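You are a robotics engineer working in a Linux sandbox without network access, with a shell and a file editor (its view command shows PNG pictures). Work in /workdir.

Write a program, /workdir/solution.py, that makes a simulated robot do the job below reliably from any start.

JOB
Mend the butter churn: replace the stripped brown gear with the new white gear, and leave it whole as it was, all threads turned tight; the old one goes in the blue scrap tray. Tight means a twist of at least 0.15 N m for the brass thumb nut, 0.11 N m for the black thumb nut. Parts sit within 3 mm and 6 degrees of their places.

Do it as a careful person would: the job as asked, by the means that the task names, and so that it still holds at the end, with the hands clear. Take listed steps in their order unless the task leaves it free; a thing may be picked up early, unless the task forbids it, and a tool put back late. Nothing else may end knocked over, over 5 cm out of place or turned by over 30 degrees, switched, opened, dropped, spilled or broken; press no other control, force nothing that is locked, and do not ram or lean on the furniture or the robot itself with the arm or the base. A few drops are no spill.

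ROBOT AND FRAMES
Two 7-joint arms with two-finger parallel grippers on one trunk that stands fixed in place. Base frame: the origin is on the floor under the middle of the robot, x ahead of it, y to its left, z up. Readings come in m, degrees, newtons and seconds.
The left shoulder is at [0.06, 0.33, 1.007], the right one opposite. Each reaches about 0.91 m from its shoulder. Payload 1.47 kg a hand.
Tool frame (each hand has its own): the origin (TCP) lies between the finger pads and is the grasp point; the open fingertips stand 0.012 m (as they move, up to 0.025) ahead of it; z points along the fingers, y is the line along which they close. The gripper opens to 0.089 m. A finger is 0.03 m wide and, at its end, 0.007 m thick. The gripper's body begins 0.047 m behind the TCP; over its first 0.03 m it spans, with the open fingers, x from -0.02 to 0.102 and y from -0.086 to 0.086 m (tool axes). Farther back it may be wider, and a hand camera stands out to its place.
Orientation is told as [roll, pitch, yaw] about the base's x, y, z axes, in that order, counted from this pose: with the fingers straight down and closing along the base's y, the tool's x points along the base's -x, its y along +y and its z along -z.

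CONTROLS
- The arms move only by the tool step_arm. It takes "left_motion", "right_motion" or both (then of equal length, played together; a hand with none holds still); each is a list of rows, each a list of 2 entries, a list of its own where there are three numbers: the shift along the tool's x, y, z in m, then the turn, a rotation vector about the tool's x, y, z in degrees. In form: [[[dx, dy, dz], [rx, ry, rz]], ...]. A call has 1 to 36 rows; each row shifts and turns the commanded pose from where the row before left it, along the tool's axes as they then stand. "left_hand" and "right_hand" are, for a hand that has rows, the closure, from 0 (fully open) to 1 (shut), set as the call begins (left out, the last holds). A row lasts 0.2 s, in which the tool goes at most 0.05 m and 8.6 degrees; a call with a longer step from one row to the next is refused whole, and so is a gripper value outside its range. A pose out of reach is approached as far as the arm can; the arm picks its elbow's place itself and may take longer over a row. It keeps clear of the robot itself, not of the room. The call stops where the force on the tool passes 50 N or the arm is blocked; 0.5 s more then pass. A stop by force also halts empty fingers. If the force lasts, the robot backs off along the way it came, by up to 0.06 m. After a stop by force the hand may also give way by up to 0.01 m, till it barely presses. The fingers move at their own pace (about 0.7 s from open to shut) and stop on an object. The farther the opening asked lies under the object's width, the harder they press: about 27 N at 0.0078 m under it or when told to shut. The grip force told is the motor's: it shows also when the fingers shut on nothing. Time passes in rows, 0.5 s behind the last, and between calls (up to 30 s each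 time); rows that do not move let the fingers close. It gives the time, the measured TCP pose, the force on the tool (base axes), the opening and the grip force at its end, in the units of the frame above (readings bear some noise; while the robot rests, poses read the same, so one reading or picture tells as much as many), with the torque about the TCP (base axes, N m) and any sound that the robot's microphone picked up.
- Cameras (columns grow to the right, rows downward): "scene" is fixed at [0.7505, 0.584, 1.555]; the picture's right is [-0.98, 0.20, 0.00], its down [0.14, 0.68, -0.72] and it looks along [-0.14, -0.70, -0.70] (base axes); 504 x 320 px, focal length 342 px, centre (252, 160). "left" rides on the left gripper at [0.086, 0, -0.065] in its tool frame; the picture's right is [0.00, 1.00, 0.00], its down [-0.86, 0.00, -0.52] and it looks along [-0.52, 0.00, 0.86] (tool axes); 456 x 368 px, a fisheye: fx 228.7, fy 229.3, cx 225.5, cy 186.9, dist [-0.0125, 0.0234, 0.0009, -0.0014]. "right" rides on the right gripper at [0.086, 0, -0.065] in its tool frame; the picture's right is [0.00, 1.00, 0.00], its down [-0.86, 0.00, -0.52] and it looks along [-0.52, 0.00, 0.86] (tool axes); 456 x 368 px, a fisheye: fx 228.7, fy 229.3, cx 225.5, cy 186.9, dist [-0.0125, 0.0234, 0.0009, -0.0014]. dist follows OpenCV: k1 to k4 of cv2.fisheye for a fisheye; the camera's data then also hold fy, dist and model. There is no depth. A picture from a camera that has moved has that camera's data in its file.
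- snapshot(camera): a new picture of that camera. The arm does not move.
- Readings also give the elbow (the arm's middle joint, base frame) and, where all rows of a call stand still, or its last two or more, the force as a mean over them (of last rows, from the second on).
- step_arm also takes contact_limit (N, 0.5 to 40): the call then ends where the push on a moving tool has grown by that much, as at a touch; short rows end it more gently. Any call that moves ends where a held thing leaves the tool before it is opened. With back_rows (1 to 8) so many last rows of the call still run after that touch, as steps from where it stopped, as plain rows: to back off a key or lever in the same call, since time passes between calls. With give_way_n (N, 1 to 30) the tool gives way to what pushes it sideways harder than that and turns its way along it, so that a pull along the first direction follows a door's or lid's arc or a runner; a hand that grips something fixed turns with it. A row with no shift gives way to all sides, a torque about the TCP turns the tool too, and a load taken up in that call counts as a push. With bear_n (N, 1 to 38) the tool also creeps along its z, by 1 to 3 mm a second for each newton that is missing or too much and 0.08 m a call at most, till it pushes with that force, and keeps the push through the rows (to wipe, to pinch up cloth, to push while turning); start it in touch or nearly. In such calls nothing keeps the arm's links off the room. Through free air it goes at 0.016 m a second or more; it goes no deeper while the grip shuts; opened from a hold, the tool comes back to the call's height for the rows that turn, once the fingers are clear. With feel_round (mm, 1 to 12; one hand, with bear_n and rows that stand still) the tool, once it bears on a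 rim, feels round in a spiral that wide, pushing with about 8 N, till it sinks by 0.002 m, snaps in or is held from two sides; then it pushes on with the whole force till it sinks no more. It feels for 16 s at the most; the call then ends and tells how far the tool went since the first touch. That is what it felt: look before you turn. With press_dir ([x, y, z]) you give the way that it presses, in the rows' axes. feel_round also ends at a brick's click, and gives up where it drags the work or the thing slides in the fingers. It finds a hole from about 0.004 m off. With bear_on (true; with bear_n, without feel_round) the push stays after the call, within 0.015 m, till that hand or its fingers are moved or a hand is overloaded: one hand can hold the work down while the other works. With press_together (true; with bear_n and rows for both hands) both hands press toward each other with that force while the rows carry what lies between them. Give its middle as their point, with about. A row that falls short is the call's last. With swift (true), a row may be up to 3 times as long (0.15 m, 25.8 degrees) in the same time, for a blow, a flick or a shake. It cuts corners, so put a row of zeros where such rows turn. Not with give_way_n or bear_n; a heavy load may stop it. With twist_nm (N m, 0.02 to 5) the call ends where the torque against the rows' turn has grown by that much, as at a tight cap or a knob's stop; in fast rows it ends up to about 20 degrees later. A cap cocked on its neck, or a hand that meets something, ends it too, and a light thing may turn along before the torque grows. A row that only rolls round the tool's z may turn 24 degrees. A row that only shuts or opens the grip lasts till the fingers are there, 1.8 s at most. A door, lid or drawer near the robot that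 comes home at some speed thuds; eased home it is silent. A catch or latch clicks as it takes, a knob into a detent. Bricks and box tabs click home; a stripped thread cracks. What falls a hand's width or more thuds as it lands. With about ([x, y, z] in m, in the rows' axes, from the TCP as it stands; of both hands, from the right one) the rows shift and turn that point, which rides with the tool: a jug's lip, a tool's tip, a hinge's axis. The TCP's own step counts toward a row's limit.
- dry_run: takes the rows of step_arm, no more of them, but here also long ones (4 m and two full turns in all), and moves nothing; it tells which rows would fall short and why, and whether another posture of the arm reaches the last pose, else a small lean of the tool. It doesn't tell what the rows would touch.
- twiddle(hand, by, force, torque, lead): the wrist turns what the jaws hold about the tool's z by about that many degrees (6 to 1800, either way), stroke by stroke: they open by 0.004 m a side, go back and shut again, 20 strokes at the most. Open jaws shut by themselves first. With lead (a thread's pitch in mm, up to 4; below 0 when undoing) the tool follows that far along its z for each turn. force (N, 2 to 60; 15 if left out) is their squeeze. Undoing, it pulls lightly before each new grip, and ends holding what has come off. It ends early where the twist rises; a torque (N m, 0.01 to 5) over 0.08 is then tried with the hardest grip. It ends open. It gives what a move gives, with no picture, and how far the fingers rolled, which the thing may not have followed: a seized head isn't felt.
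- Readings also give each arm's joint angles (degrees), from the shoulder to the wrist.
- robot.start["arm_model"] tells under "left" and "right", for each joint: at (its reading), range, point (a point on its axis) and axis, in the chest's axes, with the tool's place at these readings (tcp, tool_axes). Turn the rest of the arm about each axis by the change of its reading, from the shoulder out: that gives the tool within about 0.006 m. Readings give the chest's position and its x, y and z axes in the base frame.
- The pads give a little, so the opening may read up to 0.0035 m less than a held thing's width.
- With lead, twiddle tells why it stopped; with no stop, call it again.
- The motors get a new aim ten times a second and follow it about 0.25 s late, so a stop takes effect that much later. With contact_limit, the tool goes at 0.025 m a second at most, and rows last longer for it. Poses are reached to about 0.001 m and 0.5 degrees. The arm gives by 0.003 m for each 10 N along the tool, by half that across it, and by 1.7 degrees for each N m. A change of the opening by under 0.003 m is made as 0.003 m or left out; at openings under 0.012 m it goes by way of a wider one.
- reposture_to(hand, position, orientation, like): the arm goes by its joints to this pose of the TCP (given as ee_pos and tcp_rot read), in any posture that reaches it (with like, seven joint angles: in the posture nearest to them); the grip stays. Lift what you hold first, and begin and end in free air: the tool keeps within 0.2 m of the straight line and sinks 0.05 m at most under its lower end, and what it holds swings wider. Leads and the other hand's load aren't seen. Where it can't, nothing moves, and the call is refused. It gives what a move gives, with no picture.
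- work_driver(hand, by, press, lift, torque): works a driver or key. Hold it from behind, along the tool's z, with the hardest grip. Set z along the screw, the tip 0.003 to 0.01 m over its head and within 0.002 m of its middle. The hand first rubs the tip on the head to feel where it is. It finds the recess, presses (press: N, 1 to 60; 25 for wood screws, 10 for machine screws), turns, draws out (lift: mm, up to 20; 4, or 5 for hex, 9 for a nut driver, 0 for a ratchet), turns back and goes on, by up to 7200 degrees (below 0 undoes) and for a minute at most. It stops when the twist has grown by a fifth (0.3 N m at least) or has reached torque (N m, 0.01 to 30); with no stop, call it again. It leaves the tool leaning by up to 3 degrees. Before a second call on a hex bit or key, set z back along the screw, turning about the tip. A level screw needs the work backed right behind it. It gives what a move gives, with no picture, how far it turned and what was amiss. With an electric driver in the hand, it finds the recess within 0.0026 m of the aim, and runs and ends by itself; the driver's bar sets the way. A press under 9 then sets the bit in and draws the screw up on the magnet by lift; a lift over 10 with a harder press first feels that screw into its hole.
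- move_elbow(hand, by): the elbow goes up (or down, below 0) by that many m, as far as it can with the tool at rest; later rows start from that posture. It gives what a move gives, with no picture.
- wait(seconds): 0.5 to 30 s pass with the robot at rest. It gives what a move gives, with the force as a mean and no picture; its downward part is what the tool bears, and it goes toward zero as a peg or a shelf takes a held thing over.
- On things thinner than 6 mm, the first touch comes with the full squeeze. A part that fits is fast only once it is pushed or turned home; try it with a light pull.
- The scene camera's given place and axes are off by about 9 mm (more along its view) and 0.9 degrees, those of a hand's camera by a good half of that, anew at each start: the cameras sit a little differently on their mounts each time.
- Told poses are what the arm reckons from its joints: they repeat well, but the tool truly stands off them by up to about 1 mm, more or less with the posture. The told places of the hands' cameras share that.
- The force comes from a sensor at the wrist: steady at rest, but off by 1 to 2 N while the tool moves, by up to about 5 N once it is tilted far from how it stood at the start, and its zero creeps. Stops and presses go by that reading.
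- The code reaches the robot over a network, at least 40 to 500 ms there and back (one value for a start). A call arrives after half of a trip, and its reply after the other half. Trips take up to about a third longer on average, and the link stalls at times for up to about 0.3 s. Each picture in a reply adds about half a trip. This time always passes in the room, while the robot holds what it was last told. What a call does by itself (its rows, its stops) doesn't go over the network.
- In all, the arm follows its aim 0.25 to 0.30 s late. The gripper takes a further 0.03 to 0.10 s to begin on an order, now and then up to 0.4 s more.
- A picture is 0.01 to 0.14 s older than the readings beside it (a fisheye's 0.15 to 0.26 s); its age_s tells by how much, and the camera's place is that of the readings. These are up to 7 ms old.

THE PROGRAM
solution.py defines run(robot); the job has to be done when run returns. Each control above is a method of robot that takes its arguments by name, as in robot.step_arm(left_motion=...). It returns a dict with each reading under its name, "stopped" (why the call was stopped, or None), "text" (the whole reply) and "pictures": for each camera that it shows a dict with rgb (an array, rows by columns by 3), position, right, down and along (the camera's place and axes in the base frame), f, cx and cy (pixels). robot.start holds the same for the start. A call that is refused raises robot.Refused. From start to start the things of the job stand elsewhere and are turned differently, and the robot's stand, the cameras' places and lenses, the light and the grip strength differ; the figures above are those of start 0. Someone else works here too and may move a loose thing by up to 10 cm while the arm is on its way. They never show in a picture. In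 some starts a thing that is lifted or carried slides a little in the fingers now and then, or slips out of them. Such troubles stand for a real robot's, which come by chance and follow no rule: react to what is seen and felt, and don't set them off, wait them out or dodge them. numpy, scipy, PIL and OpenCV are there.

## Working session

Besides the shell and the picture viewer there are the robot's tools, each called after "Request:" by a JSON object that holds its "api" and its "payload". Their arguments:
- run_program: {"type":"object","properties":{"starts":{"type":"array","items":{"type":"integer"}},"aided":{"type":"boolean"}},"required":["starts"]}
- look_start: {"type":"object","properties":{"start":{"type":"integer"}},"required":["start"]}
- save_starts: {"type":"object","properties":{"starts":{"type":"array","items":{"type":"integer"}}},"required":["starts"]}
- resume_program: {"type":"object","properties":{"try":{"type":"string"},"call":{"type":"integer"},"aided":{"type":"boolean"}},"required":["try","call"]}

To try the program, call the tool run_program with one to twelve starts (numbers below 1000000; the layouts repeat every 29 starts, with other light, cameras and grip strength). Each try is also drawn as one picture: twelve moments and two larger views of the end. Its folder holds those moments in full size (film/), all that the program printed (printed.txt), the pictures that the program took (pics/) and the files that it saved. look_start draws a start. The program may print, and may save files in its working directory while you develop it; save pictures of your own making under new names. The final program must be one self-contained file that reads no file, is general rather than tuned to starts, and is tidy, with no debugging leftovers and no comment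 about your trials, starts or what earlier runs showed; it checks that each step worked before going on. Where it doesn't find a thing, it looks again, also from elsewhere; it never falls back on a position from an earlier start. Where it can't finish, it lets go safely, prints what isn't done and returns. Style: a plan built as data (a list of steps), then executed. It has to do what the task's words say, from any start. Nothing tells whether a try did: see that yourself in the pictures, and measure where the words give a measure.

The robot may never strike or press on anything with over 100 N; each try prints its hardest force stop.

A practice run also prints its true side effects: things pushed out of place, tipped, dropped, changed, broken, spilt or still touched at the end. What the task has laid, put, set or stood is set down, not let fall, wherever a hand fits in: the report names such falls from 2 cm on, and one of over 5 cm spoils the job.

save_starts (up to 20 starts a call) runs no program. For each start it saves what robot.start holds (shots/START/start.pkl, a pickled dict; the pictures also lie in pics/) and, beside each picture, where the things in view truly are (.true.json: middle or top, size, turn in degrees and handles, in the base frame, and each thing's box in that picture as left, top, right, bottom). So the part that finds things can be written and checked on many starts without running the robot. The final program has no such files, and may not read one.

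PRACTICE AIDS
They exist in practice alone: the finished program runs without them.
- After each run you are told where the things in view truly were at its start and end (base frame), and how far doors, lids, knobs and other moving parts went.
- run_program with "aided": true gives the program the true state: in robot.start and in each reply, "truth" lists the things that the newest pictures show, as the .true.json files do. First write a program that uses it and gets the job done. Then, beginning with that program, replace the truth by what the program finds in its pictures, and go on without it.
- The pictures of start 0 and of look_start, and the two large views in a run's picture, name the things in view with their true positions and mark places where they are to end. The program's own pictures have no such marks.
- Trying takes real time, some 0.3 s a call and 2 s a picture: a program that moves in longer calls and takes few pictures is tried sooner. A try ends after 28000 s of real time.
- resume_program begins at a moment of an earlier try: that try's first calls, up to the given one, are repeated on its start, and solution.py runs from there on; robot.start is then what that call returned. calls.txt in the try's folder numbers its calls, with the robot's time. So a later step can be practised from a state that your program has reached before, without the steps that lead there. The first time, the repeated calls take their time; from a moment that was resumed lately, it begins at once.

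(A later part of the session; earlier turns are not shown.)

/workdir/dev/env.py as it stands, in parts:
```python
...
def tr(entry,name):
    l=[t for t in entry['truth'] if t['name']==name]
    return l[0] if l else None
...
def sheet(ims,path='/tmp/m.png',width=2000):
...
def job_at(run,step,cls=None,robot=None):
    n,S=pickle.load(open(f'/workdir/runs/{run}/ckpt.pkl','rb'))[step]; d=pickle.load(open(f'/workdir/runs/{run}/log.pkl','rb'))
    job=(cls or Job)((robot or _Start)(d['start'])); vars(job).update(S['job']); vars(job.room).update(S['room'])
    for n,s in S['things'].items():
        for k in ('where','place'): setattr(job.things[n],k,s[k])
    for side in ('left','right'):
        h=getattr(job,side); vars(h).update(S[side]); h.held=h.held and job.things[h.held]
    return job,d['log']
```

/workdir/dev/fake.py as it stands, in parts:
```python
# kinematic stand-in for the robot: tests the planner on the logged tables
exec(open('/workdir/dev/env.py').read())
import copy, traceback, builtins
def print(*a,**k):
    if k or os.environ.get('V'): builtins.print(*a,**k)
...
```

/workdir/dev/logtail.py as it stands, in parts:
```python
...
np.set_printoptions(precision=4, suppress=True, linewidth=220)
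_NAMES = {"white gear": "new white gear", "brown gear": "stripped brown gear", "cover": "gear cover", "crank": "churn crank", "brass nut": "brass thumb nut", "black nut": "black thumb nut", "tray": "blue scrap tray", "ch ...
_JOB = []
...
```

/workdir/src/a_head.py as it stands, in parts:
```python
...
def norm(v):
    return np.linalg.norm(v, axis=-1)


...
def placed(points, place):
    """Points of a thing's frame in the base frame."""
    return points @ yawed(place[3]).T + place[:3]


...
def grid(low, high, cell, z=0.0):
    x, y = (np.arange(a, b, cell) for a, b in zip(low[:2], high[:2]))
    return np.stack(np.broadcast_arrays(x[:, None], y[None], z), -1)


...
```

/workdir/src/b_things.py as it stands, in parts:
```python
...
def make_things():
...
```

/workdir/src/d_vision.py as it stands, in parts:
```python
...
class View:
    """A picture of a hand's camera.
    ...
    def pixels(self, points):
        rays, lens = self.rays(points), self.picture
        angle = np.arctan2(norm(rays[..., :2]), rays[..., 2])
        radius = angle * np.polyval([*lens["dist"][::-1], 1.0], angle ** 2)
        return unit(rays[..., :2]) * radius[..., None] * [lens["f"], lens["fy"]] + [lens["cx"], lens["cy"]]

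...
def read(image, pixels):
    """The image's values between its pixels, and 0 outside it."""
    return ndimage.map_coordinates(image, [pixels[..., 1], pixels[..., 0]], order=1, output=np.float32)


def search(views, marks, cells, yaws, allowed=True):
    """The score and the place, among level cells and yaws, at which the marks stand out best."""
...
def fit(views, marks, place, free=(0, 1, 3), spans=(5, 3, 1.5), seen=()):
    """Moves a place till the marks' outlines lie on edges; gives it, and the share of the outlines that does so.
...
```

```bash
cd /workdir && grep -n "lie_of\|Trouble\|== step" runs/066_start348/trace.txt | sed -e 's/\[buttec[^]]*\][^[]*\[whiteg[^]]*\][^[]*\[gearc[^]]*\][^[]*//' | cut -c1-200; grep -n "insert" runs/066_start348/trace.txt | cut -c1-190 | tail -60
```

```text
3:#418 snap 0 retrieve>lie_of>locate>snap [churnc [0.631 -0.467 0.751] 167 160] [thumbn [0.627 -0.189 0.929] -166 0] [thumbn [0.745 -0.367 0.748] 102 0] [browng [0.619 0.16 0.774] -73 0]
8:   lie_of (Lie(tip=160.0, spin=180.0, grip=(0.0, 0.0, 0.01), skew=23.0), array([  0.6678,  -0.4778,   0.7413, 191.    ]))
21:#428 snap 1 retrieve>lie_of>locate>snap [churnc [0.696 -0.516 0.751] -71 160] [thumbn [0.627 -0.189 0.929] -166 0] [thumbn [0.745 -0.367 0.748] 102 0] [browng [0.619 0.16 0.774] -73 0]
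29:#432 snap 2 retrieve>lie_of>locate>snap [churnc [0.695 -0.516 0.751] -73 160] [thumbn [0.627 -0.189 0.929] -166 0] [thumbn [0.745 -0.367 0.748] 102 0] [browng [0.619 0.16 0.774] -73 0]
35:#434 snap 3 retrieve>lie_of>locate>snap [churnc [0.695 -0.516 0.751] -73 160] [thumbn [0.627 -0.189 0.929] -166 0] [thumbn [0.745 -0.367 0.748] 102 0] [browng [0.619 0.16 0.774] -73 0]
50:#442 snap 6 retrieve>lie_of>locate>snap [churnc [0.696 -0.516 0.751] -71 160] [thumbn [0.627 -0.189 0.929] -166 0] [thumbn [0.745 -0.367 0.748] 102 0] [browng [0.619 0.16 0.774] -73 0]
55:   lie_of (Lie(tip=160.0, spin=180.0, grip=(0.0, 0.0, 0.01), skew=23.0), array([  0.6864,  -0.4866,   0.7413, 311.    ]))
68:#452 snap 7 retrieve>lie_of>locate>snap [churnc [0.735 -0.505 0.753] -26 90] [thumbn [0.627 -0.189 0.929] -166 0] [thumbn [0.745 -0.367 0.748] 102 0] [browng [0.619 0.16 0.774] -73 0]
74:#454 snap 8 retrieve>lie_of>locate>snap [churnc [0.735 -0.505 0.753] -26 90] [thumbn [0.627 -0.189 0.929] -166 0] [thumbn [0.745 -0.367 0.748] 102 0] [browng [0.619 0.16 0.774] -73 0]
79:   lie_of (Lie(tip=90.0, spin=90.0, grip=(0.067, 0.0, 0.037), skew=0.0), array([  0.7651,  -0.5379,   0.7413, 240.    ]))
92:#464 snap 9 retrieve>lie_of>locate>snap [churnc [0.678 -0.531 0.753] 71 90] [thumbn [0.627 -0.189 0.929] -166 0] [thumbn [0.745 -0.367 0.748] 102 0] [browng [0.619 0.16 0.774] -73 0]
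98:#466 snap 10 retrieve>lie_of>locate>snap [churnc [0.678 -0.531 0.753] 71 90] [thumbn [0.627 -0.189 0.929] -166 0] [thumbn [0.745 -0.367 0.748] 102 0] [browng [0.619 0.16 0.774] -73 0]
103:   lie_of (Lie(tip=90.0, spin=90.0, grip=(0.067, 0.0, 0.037), skew=0.0), array([  0.7089,  -0.5014,   0.7413, 336.    ]))
116:#476 snap 11 retrieve>lie_of>locate>snap [churnc [0.698 -0.535 0.762] 80 0] [thumbn [0.627 -0.189 0.929] -166 0] [thumbn [0.745 -0.367 0.748] 102 0] [browng [0.619 0.16 0.774] -73 0]
122:#478 snap 12 retrieve>lie_of>locate>snap [churnc [0.698 -0.535 0.762] 80 0] [thumbn [0.627 -0.189 0.929] -166 0] [thumbn [0.745 -0.367 0.748] 102 0] [browng [0.619 0.16 0.774] -73 0]
127:   lie_of (None, array([ 0.6941, -0.5667,  0.7413, 79.5073]))
128:== step 13 install ('crank',)
192:== step 14 install ('black nut',)
253:Trouble at 'screw on the black nut': the black nut doesn't go on
254:== step 14 install ('black nut',)
178:#505 t1149 r insert>feel>move 14r {'contact_limit': 9} p[ 0.6112 -0.2488  0.9891] r[   0.2   -0.1 -106.9] F[-0.4  0.4  0.7] T[-0.04 -0.03  0.  ] w0.03 j3 42.5 stopped in row 10 (right ha
179:#506 t1150 r install>insert>move 3r {} p[ 0.611  -0.2488  1.004 ] r[   0.3   -0.1 -106.9] F[-0.2  0.7 -0.2] T[-0.08 -0.03  0.  ] w0.03 j3 42.6 
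180:#507 t1152 r install>insert>move 3r {} p[ 0.6093 -0.2505  1.0042] r[   0.3   -0.1 -106.9] F[-0.4  0.7 -0.2] T[-0.08 -0.06  0.  ] w0.03 j3 42.6 
181:#508 t1154 r insert>feel>move 12r {'contact_limit': 9} p[ 0.6094 -0.25    0.971 ] r[   0.2   -0.1 -106.9] F[-0.7  0.7  0.4] T[-0.05 -0.07  0.  ] w0.03 j3 41.7 stopped in row 12 (right ha
216:#528 t1191 r insert>feel>move 19r {'contact_limit': 3} p[ 0.6106 -0.2494  0.9994] r[  0.   -0.2 -16.9] F[-0.4  1.   0.7] T[-0.14 -0.03  0.  ] w0.0244 j3 65.6 stopped in row 11 (right han
217:#529 t1192 r install>insert>move 2r {} p[ 0.6104 -0.2493  1.0044] r[  0.   -0.2 -16.9] F[-0.2  0.6 -0.1] T[-0.09 -0.02  0.  ] w0.0244 j3 65.7 
218:#530 t1193 r install>insert>move 3r {} p[ 0.6091 -0.2489  1.0042] r[  0.   -0.2 -16.9] F[-0.2  0.6  0.3] T[-0.08 -0.03  0.  ] w0.0244 j3 65.9 
219:#531 t1195 r insert>feel>move 13r {'contact_limit': 3} p[ 0.6093 -0.2486  0.9986] r[  0.   -0.2 -16.9] F[-0.7  0.5  0.3] T[-0.08 -0.05  0.  ] w0.0244 j3 65.7 stopped in row 6 (right hand
220:#532 t1196 r install>insert>move 2r {} p[ 0.6096 -0.2492  1.0044] r[  0.1   0.4 -16.4] F[-0.2  0.8  0.6] T[-0.12 -0.02  0.  ] w0.0244 j3 65.6 
221:#533 t1198 r install>insert>move 3r {} p[ 0.6085 -0.2491  1.0044] r[  0.1   0.4 -16.4] F[-0.3  0.6  0.5] T[-0.09 -0.03  0.  ] w0.0244 j3 65.7 
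222:#534 t1199 r insert>feel>move 13r {'contact_limit': 3} p[ 0.6087 -0.2491  0.998 ] r[  0.4   0.  -16.9] F[-0.2  0.6  0.8] T[-0.09 -0.01  0.  ] w0.0244 j3 65.8 stopped in row 6 (right hand
223:#535 t1200 r install>insert>move 2r {} p[ 0.6084 -0.2493  1.0048] r[  0.   -0.3 -16.9] F[-0.1  0.8  0.1] T[-0.11 -0.01  0.  ] w0.0244 j3 65.8 
224:#536 t1202 r install>insert>move 3r {} p[ 0.6104 -0.2509  1.0045] r[  0.   -0.3 -16.9] F[-0.3  0.5  0.3] T[-0.07 -0.03  0.  ] w0.0244 j3 65.5 
225:#537 t1203 r insert>feel>move 13r {'contact_limit': 3} p[ 0.6099 -0.2502  0.9989] r[  0.   -0.2 -16.9] F[-0.3  1.   0.3] T[-0.07  0.    0.  ] w0.0244 j3 65.4 stopped in row 5 (right hand
226:#538 t1204 r install>insert>move 2r {} p[ 0.6101 -0.2509  1.0048] r[ -0.3   0.1 -16.4] F[-0.2  0.8  0.2] T[-0.12 -0.03  0.  ] w0.0244 j3 65.2 
227:#539 t1206 r install>insert>move 3r {} p[ 0.612  -0.2498  1.0049] r[  0.4   0.1 -16.9] F[-0.4  0.7  0.1] T[-0.1  -0.05  0.  ] w0.0244 j3 65.2 
228:#540 t1208 r insert>feel>move 13r {'contact_limit': 3} p[ 0.6124 -0.2498  0.9994] r[  0.4   0.1 -16.9] F[-0.5  0.7  0.5] T[-0.11 -0.05  0.01] w0.0244 j3 64.9 stopped in row 5 (right hand
229:#541 t1209 r install>insert>move 2r {} p[ 0.6123 -0.2499  1.0045] r[ -0.1  -0.2 -16.4] F[-0.4  0.5  0.2] T[-0.07 -0.05  0.  ] w0.0244 j3 65.0 
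230:#542 t1210 r install>insert>move 3r {} p[ 0.611  -0.2472  1.0046] r[  0.   -0.2 -16.4] F[-0.1  0.3  0.3] T[-0.05 -0.01  0.01] w0.0244 j3 65.1 
231:#543 t1212 r insert>feel>move 13r {'contact_limit': 3} p[ 0.6113 -0.247   0.9994] r[  0.   -0.2 -16.4] F[-0.7  0.5  0.9] T[-0.07 -0.07  0.  ] w0.0244 j3 64.9 stopped in row 5 (right hand
232:#544 t1213 r install>insert>move 2r {} p[ 0.6111 -0.2468  1.0044] r[ -0.4   0.2 -16.9] F[-0.1  0.6  0.3] T[-0.08 -0.02  0.  ] w0.0244 j3 64.5 
233:#545 t1214 r install>insert>move 3r {} p[ 0.6099 -0.2469  1.0043] r[  0.3   0.1 -16.9] F[-0.2  0.5  0. ] T[-0.07 -0.02  0.  ] w0.0244 j3 65.1 
234:#546 t1216 r insert>feel>move 13r {'contact_limit': 3} p[ 0.6104 -0.2469  0.9993] r[  0.3   0.2 -16.9] F[-0.5  0.6  0.7] T[-0.08 -0.05  0.  ] w0.0244 j3 64.8 stopped in row 5 (right hand
235:#547 t1217 r install>insert>move 2r {} p[ 0.61   -0.2468  1.0048] r[ -0.1  -0.1 -16.9] F[-0.2  0.6  0. ] T[-0.08 -0.03  0.  ] w0.0244 j3 64.9 
236:#548 t1218 r install>insert>move 3r {} p[ 0.6079 -0.2509  1.0041] r[  0.3   0.2 -16.4] F[-0.2  0.7  0.1] T[-0.1  -0.04  0.  ] w0.0244 j3 65.4 
237:#549 t1220 r insert>feel>move 13r {'contact_limit': 3} p[ 0.6083 -0.2514  0.9992] r[  0.3   0.2 -16.4] F[-0.4  0.7  0.9] T[-0.11 -0.05  0.  ] w0.0244 j3 65.1 stopped in row 5 (right hand
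238:#550 t1221 r install>insert>move 2r {} p[ 0.6081 -0.2514  1.0046] r[ -0.1  -0.1 -16.9] F[-0.4  0.5  0.3] T[-0.08 -0.05 -0.01] w0.0244 j3 65.0 
239:#551 t1222 r install>insert>move 3r {} p[ 0.6121 -0.2519  1.0046] r[ -0.1   0.  -16.4] F[-0.3  0.6 -0.1] T[-0.08 -0.03  0.  ] w0.0244 j3 64.5 
240:#552 t1224 r insert>feel>move 13r {'contact_limit': 3} p[ 0.6124 -0.2518  0.9993] r[ -0.1   0.  -16.4] F[-0.4  0.6  0.7] T[-0.09 -0.05  0.  ] w0.0244 j3 64.3 stopped in row 5 (right hand
241:#553 t1225 r install>insert>move 2r {} p[ 0.612  -0.2518  1.0046] r[ -0.1   0.  -16.4] F[-0.3  0.7  0. ] T[-0.1  -0.04 -0.01] w0.0244 j3 64.4 
242:#554 t1226 r install>insert>move 3r {} p[ 0.6129 -0.248   1.0044] r[ -0.1   0.  -16.9] F[-0.5  0.6  0. ] T[-0.09 -0.07 -0.01] w0.0244 j3 64.1 
243:#555 t1228 r insert>feel>move 13r {'contact_limit': 3} p[ 0.6133 -0.248   0.9992] r[ -0.1   0.  -16.9] F[-0.3  0.6  0.7] T[-0.08 -0.03  0.  ] w0.0244 j3 63.9 stopped in row 5 (right hand
244:#556 t1229 r install>insert>move 2r {} p[ 0.6132 -0.2478  1.0044] r[ -0.1   0.  -16.9] F[-0.5  0.5  0.1] T[-0.08 -0.07  0.  ] w0.0244 j3 64.0 
245:#557 t1230 r install>insert>move 3r {} p[ 0.6082 -0.247   1.0047] r[ -0.1   0.  -16.9] F[-0.4  0.4  0. ] T[-0.05 -0.06  0.  ] w0.0244 j3 64.6 
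246:#558 t1232 r insert>feel>move 13r {'contact_limit': 3} p[ 0.6087 -0.2471  0.9985] r[ -0.1   0.  -16.9] F[-0.2  0.3  0.3] T[-0.1  -0.04  0.  ] w0.0244 j3 64.3 stopped in row 6 (right hand
247:#559 t1233 r install>insert>move 2r {} p[ 0.6085 -0.2468  1.005 ] r[  0.2   0.1 -16.7] F[-0.1  0.9 -0.1] T[-0.12 -0.02  0.  ] w0.0244 j3 64.6 
248:#560 t1235 r install>insert>move 3r {} p[ 0.6095 -0.2524  1.0049] r[  0.1   0.1 -16.7] F[-0.4  0.7  0. ] T[-0.1  -0.06  0.  ] w0.0244 j3 64.4 
249:#561 t1236 r insert>feel>move 13r {'contact_limit': 3} p[ 0.6096 -0.2518  0.9992] r[  0.1   0.1 -16.7] F[-0.5  0.4  0.6] T[-0.06 -0.08  0.  ] w0.0244 j3 64.2 stopped in row 5 (right hand
250:#562 t1238 r install>insert>move 2r {} p[ 0.61   -0.2527  1.0042] r[  0.1   0.  -16.7] F[-0.3  0.6 -0.1] T[-0.09 -0.04  0.  ] w0.0244 j3 64.3 
251:#563 t1239 r install>insert>move 3r {} p[ 0.6099 -0.2506  1.0042] r[  0.1   0.1 -16.7] F[-0.2  0.8 -0.1] T[-0.13 -0.02  0.  ] w0.0244 j3 64.2 
252:#564 t1240 r insert>feel>move 3r {'contact_limit': 8} p[ 0.6097 -0.2499  1.0157] r[  0.1   0.  -16.7] F[0.  0.4 0. ] T[-0.06  0.    0.  ] w0.0244 j3 64.4 
284:#582 t1287 r insert>feel>move 18r {'contact_limit': 3} p[ 0.6119 -0.2482  0.9992] r[  0.    0.  -16.9] F[-0.5  0.7  0.5] T[-0.1  -0.04  0.  ] w0.0248 j3 47.0 stopped in row 11 (right han
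285:#583 t1288 r install>insert>move 2r {} p[ 0.6122 -0.2484  1.0049] r[  0.    0.  -16.8] F[-0.4  0.7  0. ] T[-0.1  -0.05 -0.01] w0.0248 j3 47.0 
286:#584 t1290 r install>insert>move 3r {} p[ 0.61   -0.2482  1.0049] r[  0.    0.  -16.9] F[-0.1  0.7 -0.2] T[-0.11 -0.01  0.  ] w0.0248 j3 47.1 
287:#585 t1291 r insert>feel>move 13r {'contact_limit': 3} p[ 0.61   -0.2488  0.9985] r[  0.    0.  -16.9] F[-0.8  0.7  0.2] T[-0.1  -0.05  0.  ] w0.0248 j3 47.0 stopped in row 6 (right hand
288:#586 t1292 r install>insert>move 2r {} p[ 0.6104 -0.2483  1.005 ] r[  0.    0.  -16.3] F[0.  0.6 0.1] T[-0.1   0.   -0.01] w0.0248 j3 47.1 
289:#587 t1294 r install>insert>move 3r {} p[ 0.6093 -0.2486  1.005 ] r[  0.    0.  -16.4] F[-0.4  0.6 -0.1] T[-0.09 -0.06 -0.01] w0.0248 j3 47.1 
290:#588 t1296 r insert>feel>move 13r {'contact_limit': 3} p[ 0.6084 -0.249   0.9965] r[  0.    0.  -16.4] F[-1.2  0.3  0.1] T[-0.06 -0.01 -0.02] w0.0248 j3 47.0 stopped in row 6 (right hand
```

View /workdir/runs/066_start348/film.png

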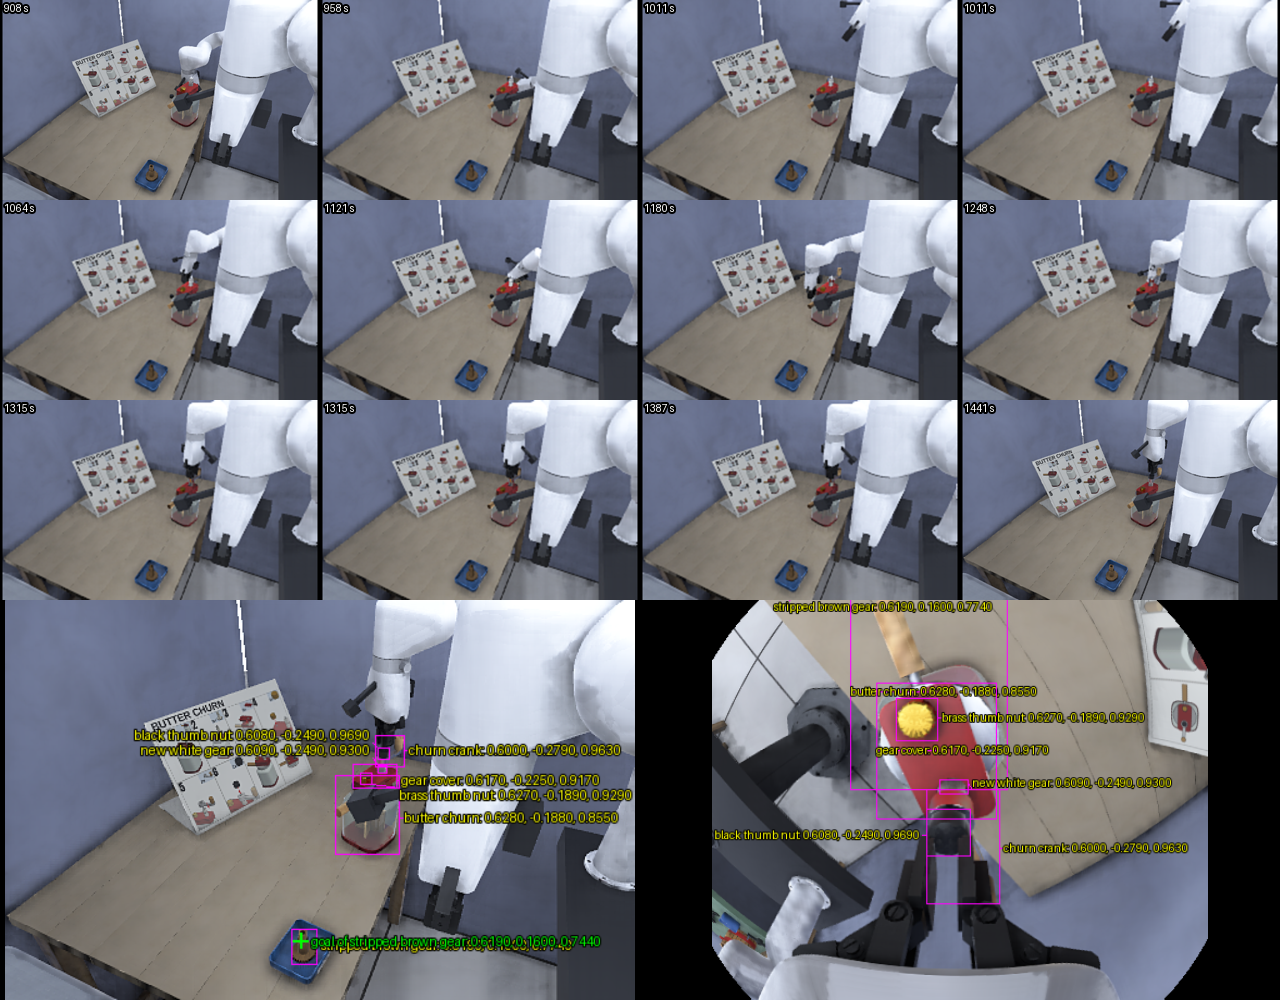

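```bash
cd /workdir && cat > /tmp/v.py <<'E'
exec(open('/workdir/dev/env.py').read())
ims=[]
for run in ('064_start348','059_start320','061_start1028','064_start1039'):
    L=pickle.load(open(f'/workdir/runs/{run}/log.pkl','rb'))['log']; n=0
    for e in L:
        t=tr(e,'gear cover')
        if t and t['centre'][2]<0.8 and ('lie_of' in e['who'] or 'pick' in e['who']) and np.linalg.norm(e['things']['cover'][1][:2]-np.array(t['centre'][:2]))<0.03:
            v=View(e['pic'],e['mount']); c=v.pixels(np.array(t['centre'])).astype(int); k=95
            im=cv2.resize(np.ascontiguousarray(e['pic']['rgb'][max(c[1]-k,0):c[1]+k,max(c[0]-k,0):c[0]+k,::-1]),None,fx=2.2,fy=2.2,interpolation=cv2.INTER_CUBIC)
            cv2.putText(im,f"{run} tilt {t['tilt']}",(5,20),0,0.6,(0,255,0),2); ims.append(im); n+=1
            if n==1: print(run,t)
            if n==2: break
sheet(ims,width=1700)
E
python3 /tmp/v.py
```

```text
064_start348 {'name': 'gear cover', 'centre': [0.653, -0.415, 0.745], 'size': [0.108, 0.058, 0.01], 'yaw': 140.0, 'tilt': 0, 'foot_top_z': [0.74, 0.75]}
059_start320 {'name': 'gear cover', 'centre': [0.717, -0.336, 0.753], 'size': [0.108, 0.058, 0.01], 'yaw': 166.0, 'tilt': 172, 'foot_top_z': [0.74, 0.766]}
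061_start1028 {'name': 'gear cover', 'centre': [0.729, -0.415, 0.745], 'size': [0.108, 0.058, 0.01], 'yaw': 170.0, 'tilt': 0, 'foot_top_z': [0.74, 0.75]}
064_start1039 {'name': 'gear cover', 'centre': [0.701, -0.277, 0.745], 'size': [0.108, 0.058, 0.01], 'yaw': 170.0, 'tilt': 0, 'foot_top_z': [0.74, 0.75]}
```

View /tmp/m.png

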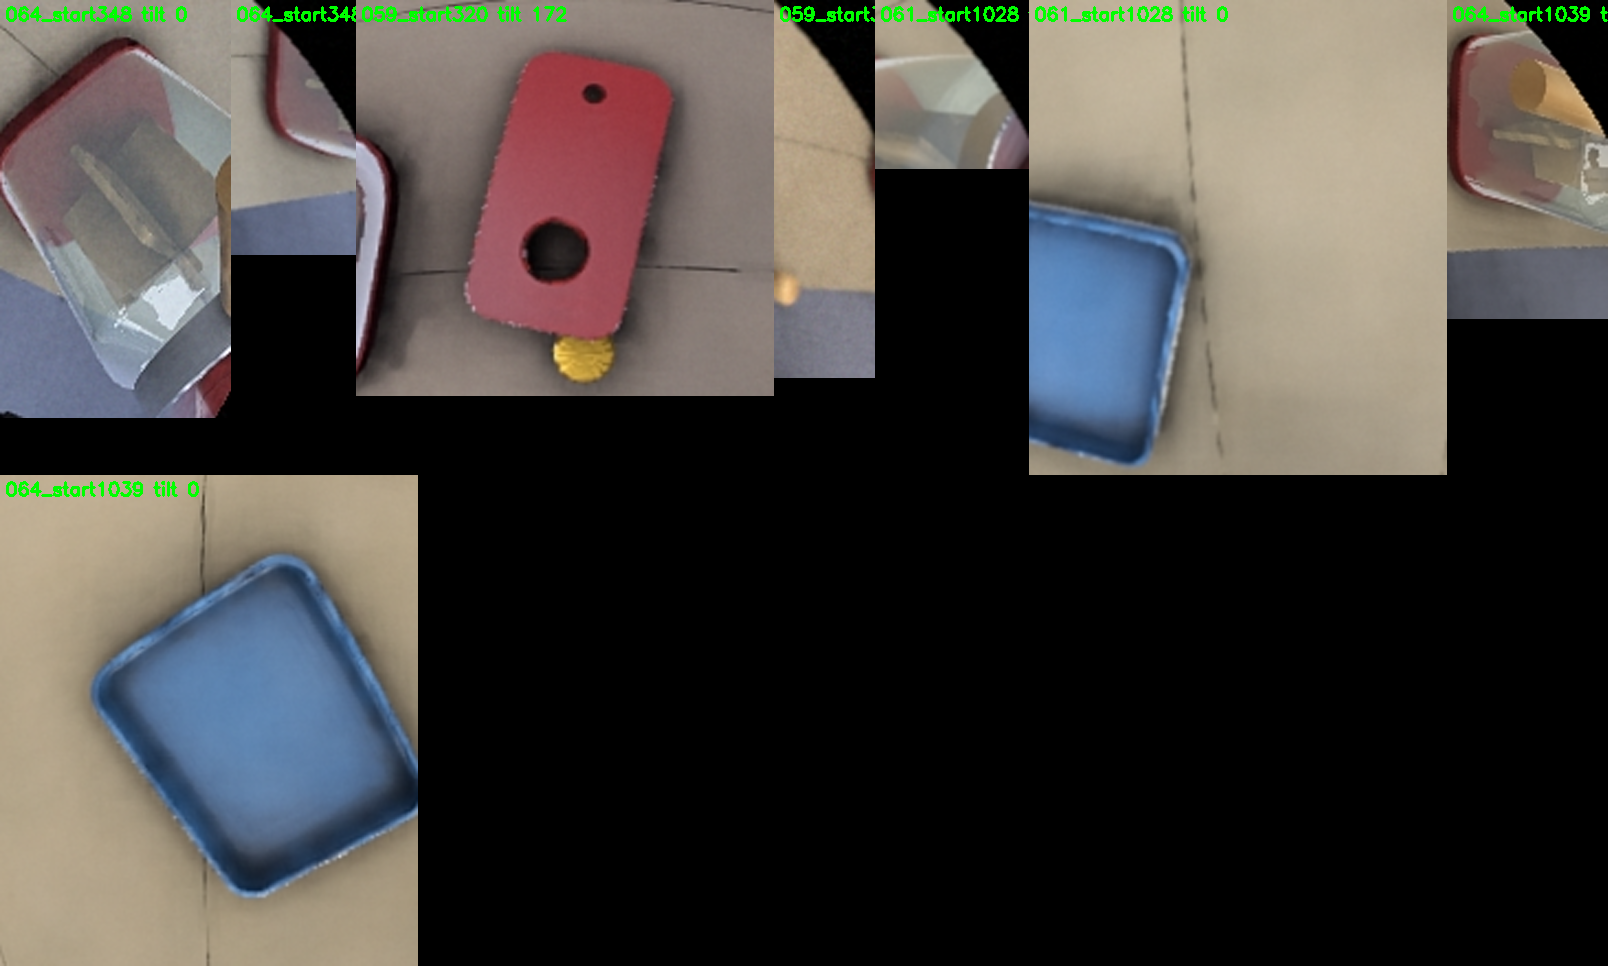

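```bash
cd /workdir && cat > /tmp/v.py <<'E'
exec(open('/workdir/dev/env.py').read())
ims=[]
for run in ('064_start348','059_start320','061_start1028','064_start1039'):
    L=pickle.load(open(f'/workdir/runs/{run}/log.pkl','rb'))['log']; n=0
    for e in L:
        t=tr(e,'gear cover')
        if t and t['centre'][2]<0.8:
            v=View(e['pic'],e['mount']); c=v.pixels(np.array(t['centre'])).astype(int); k=85
            if abs(c[0]-228)>50 or not 70<c[1]<200 or np.linalg.norm(v.eye-t['centre'])>0.2: continue
            im=cv2.resize(np.ascontiguousarray(e['pic']['rgb'][max(c[1]-k,0):c[1]+k,max(c[0]-k,0):c[0]+k,::-1]),None,fx=2.4,fy=2.4,interpolation=cv2.INTER_CUBIC)
            cv2.putText(im,f"{run} tilt {t['tilt']}",(5,20),0,0.6,(0,255,0),2); ims.append(im); n+=1
            if n==2: break
sheet(ims,width=1700)
E
python3 /tmp/v.py
```

```text
(no output)
```

View /tmp/m.png

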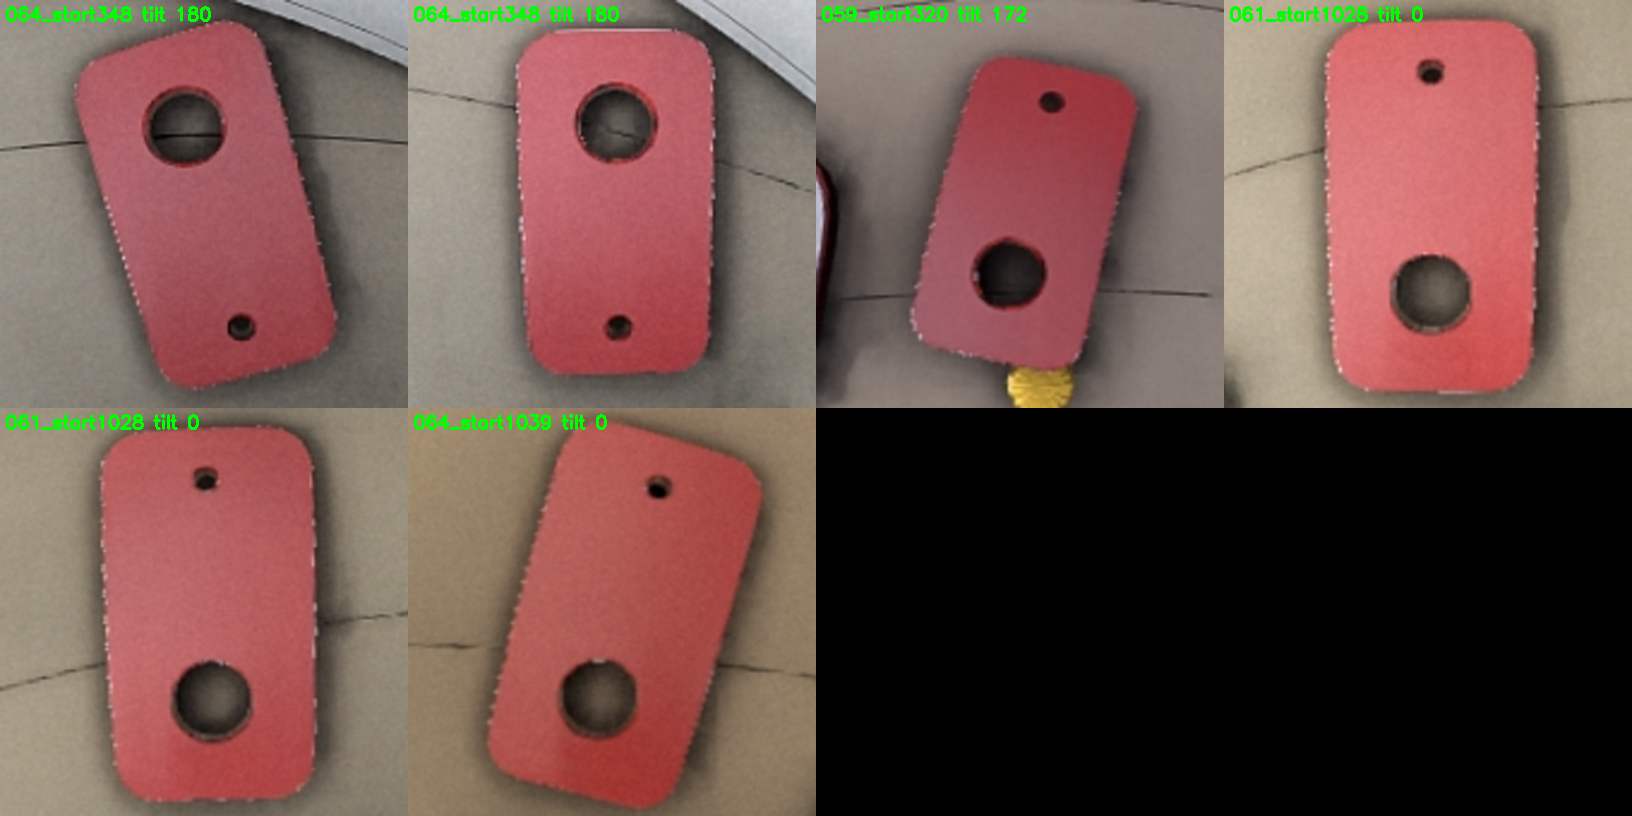

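```bash
cd /workdir && cat > /tmp/cv.py <<'E'
exec(open('/workdir/dev/env.py').read())
out=[]
for d in sorted(glob.glob('runs/0[3-6]*')):
    if not os.path.exists(d+'/log.pkl'): continue
    try: L=pickle.load(open(d+'/log.pkl','rb'))['log']
    except Exception: continue
    for e in L:
        if 'things' not in e or 'locate' not in e['who'] or not ({'pick','lie_of','press_and_slide'} & set(e['who'])): continue
        w,p=e['things']['cover']
        if w not in('table','lost') or p is None or e.get('held'): continue
        v=View(e['pic'],e['mount'].copy()); p=p.copy(); p[2]=e['table_z']
        c=v.pixels(p[:3])
        if abs(c[0]-228)>70 or not 50<c[1]<230 or np.linalg.norm(v.eye-p[:3])>0.24: continue
        cover=make_things()['cover']
        s,q=search([v],cover.marks,grid(p-0.05,p+0.05,0.002,p[2]),np.arange(0,360,7.5))
        if s<0.8: continue
        q,sh=fit([v],cover.marks,q)
        t=tr(e,'gear cover')
        out.append(dict(run=d[5:],n=e['n'],pic=e['pic'],mount=e['mount'],place=q,share=sh,tilt=t and t.get('tilt'),lost=w=='lost'))
pickle.dump(out,open('/tmp/covers.pkl','wb'))
print(len(out),[(o['run'],o['tilt'],round(o['share'],2)) for o in out if o['lost'] or o['tilt']])
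E
python3 /tmp/cv.py; grep -l "cover has slipped" runs/*/printed.txt | tr '\n' ' '; echo; grep -l "! *drop\|forced" runs/06[14]*/printed.txt; head -5 runs/064_start348/printed.txt runs/064_start1039/printed.txt runs/061_start1028/printed.txt  runs/061_start1035/printed.txt; ls runs/062_start1036/pics | head -80 | tr '\n' ' '
```

```text
111 [('048_start131', 0, 1.0), ('048_start131', 180, 1.0), ('049_start131', 180, 1.0), ('050_start131', 180, 1.0), ('050_start131', 180, 0.99), ('050_start131', 180, 0.99), ('050_start131', 180, 0.97), ('051_start131', 180, 1.0), ('051_start131', 180, 1.0), ('052_start148', 8, 0.55), ('054_start1007', None, 1.0), ('054_start1007', None, 1.0), ('059_start320', 172, 0.58), ('059_start320', 172, 0.54), ('059_start342', 0, 1.0), ('061_start1028', 0, 1.0), ('061_start1028', 11, 0.53), ('061_start1028', 11, 0.54), ('061_start1035', 0, 1.0), ('064_start1039', 0, 1.0), ('064_start348', 180, 1.0), ('064_start348', 180, 1.0), ('064_start348', 180, 1.0)]
runs/028_start60/printed.txt runs/028_start62/printed.txt runs/029_start63/printed.txt runs/033_start77/printed.txt runs/033_start80/printed.txt runs/048_start131/printed.txt runs/050_start131/printed.txt runs/052_start148/printed.txt runs/054_start1007/printed.txt runs/057_start1016/printed.txt runs/057_start1023/printed.txt runs/059_start320/printed.txt runs/059_start326/printed.txt runs/059_start342/printed.txt runs/060_start1027/printed.txt runs/061_start1028/printed.txt runs/061_start1034/printed.txt runs/061_start1035/printed.txt runs/062_start1036/printed.txt runs/064_start1039/printed.txt runs/064_start348/printed.txt 
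==> runs/064_start348/printed.txt <==
Trouble at 'fit the cover': the cover has slipped out of the right hand
Trouble at 'fit the crank': the crank has slipped out of the right hand
Trouble at 'fit the crank': the crank has slipped out of the right hand
Trouble at 'fit the crank': something is in the way of the fingers at the crank
Trouble at 'fit the crank': something is in the way of the fingers at the crank

==> runs/064_start1039/printed.txt <==
Trouble at 'fit the cover': the cover has slipped out of the right hand
Trouble at 'fit the cover': the right hand has missed the cover
Trouble at 'screw on the black nut': the black nut doesn't catch its thread
The churn is mended.

==> runs/061_start1028/printed.txt <==
Trouble at 'fit the cover': the cover has slipped out of the right hand
Trouble at 'fit the cover': the cover has slipped out of the right hand
The churn is mended.

==> runs/061_start1035/printed.txt <==
Trouble at 'put the brown gear in the tray': the left hand has missed the brown gear
Trouble at 'put the brown gear in the tray': the left hand can't get at the brown gear
Trouble at 'fit the cover': the cover has slipped out of the right hand
Trouble at 'fit the cover': the cover has slipped out of the right hand
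The churn is mended.
000_left.json 000_left.png 000_right.json 000_right.png 000_scene.json 000_scene.png 005_right.json 005_right.png 007_right.json 007_right.png 010_right.json 010_right.png 013_right.json 013_right.png 015_right.json 015_right.png 018_right.json 018_right.png 020_right.json 020_right.png 028_right.json 028_right.png 031_right.json 031_right.png 110_right.json 110_right.png 122_right.json 122_right.png 199_right.json 199_right.png 209_right.json 209_right.png 211_right.json 211_right.png 214_right.json 214_right.png 216_right.json 216_right.png 218_right.json 218_right.png 220_right.json 220_right.png 231_right.json 231_right.png 233_right.json 233_right.png 241_right.json 241_right.png 245_right.json 245_right.png 247_right.json 247_right.png 249_right.json 249_right.png 265_right.json 265_right.png 267_right.json 267_right.png 284_right.json 284_right.png 286_right.json 286_right.png 375_right.json 375_right.png 386_right.json 386_right.png 388_right.json 388_right.png 410_right.json 410_right.png 412_right.json 412_right.png 488_right.json 488_right.png 
```

```bash
cd /workdir && cat > /tmp/cv2.py <<'E'
exec(open('/workdir/dev/env.py').read())
O=pickle.load(open('/tmp/covers.pkl','rb'))
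ims=[];seen=set()
O=sorted(O,key=lambda o:-(o['tilt'] or 0)-(o['run'].endswith('1007')))
for o in O:
    if o['run'] in seen and not (o['tilt'] or 0)>90: continue
    seen.add(o['run'])
    v=View(o['pic'],o['mount']); g=grid([-0.018]*2,[0.018]*2,0.0002,0.01)+[0.025,0,0]
    px=v.pixels(placed(g,o['place'])).astype(np.float32)
    im=cv2.remap(np.ascontiguousarray(o['pic']['rgb'][...,::-1]),px[...,0],px[...,1],cv2.INTER_CUBIC)
    cv2.putText(im,f"{o['run'].replace('_start',' ')} {o['tilt']}",(2,12),0,0.45,(0,255,0),1); ims.append(im)
sheet(ims[:54],width=1640)
E
python3 /tmp/cv2.py
```

```text
Traceback (most recent call last):
  File "/tmp/cv2.py", line 1, in <module>
    exec(open('/workdir/dev/env.py').read())
    ~~~~^^^^^^^^^^^^^^^^^^^^^^^^^^^^^^^^^^^^
  File "<string>", line 2, in <module>
  File "<string>", line 10, in <module>
  File "/tmp/cv2.py", line 8, in <module>
    v=View(o['pic'],o['mount']); g=grid([-0.018]*2,[0.018]*2,0.0002,0.01)+[0.025,0,0]
  File "<string>", line 548, in __init__
  File "<string>", line 526, in wood_colour
AttributeError: module 'cv2' has no attribute 'blur' (consider renaming '/tmp/cv2.py' if it has the same name as a library you intended to import)
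```

View /tmp/m.png

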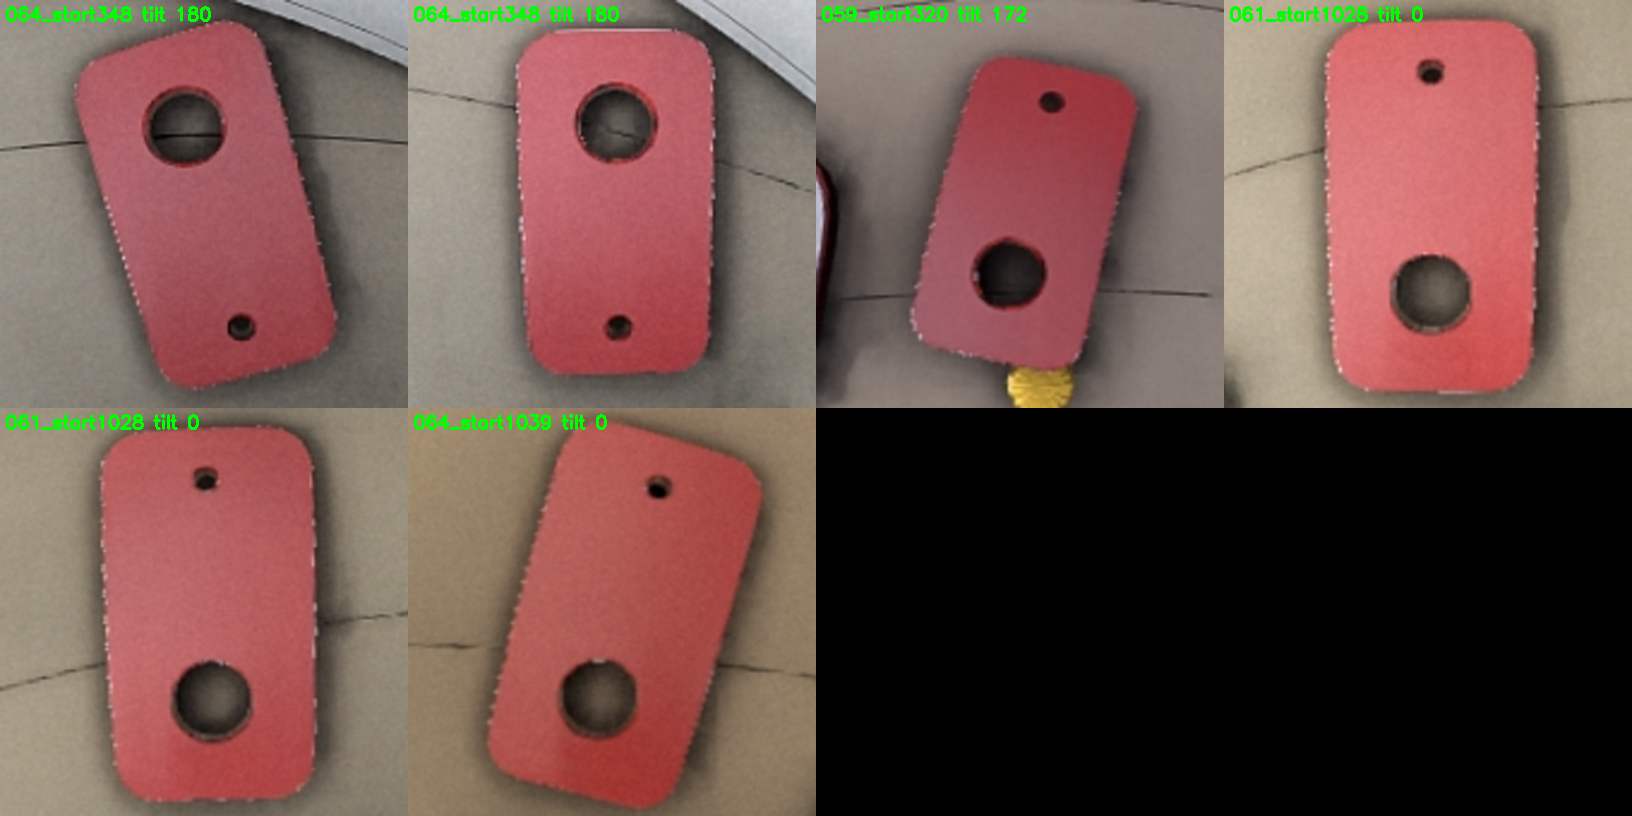

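```bash
cd /workdir && mv /tmp/cv2.py /tmp/holes.py && rm -rf /tmp/__pycache__ && python3 /tmp/holes.py
```

```text
(no output)
```

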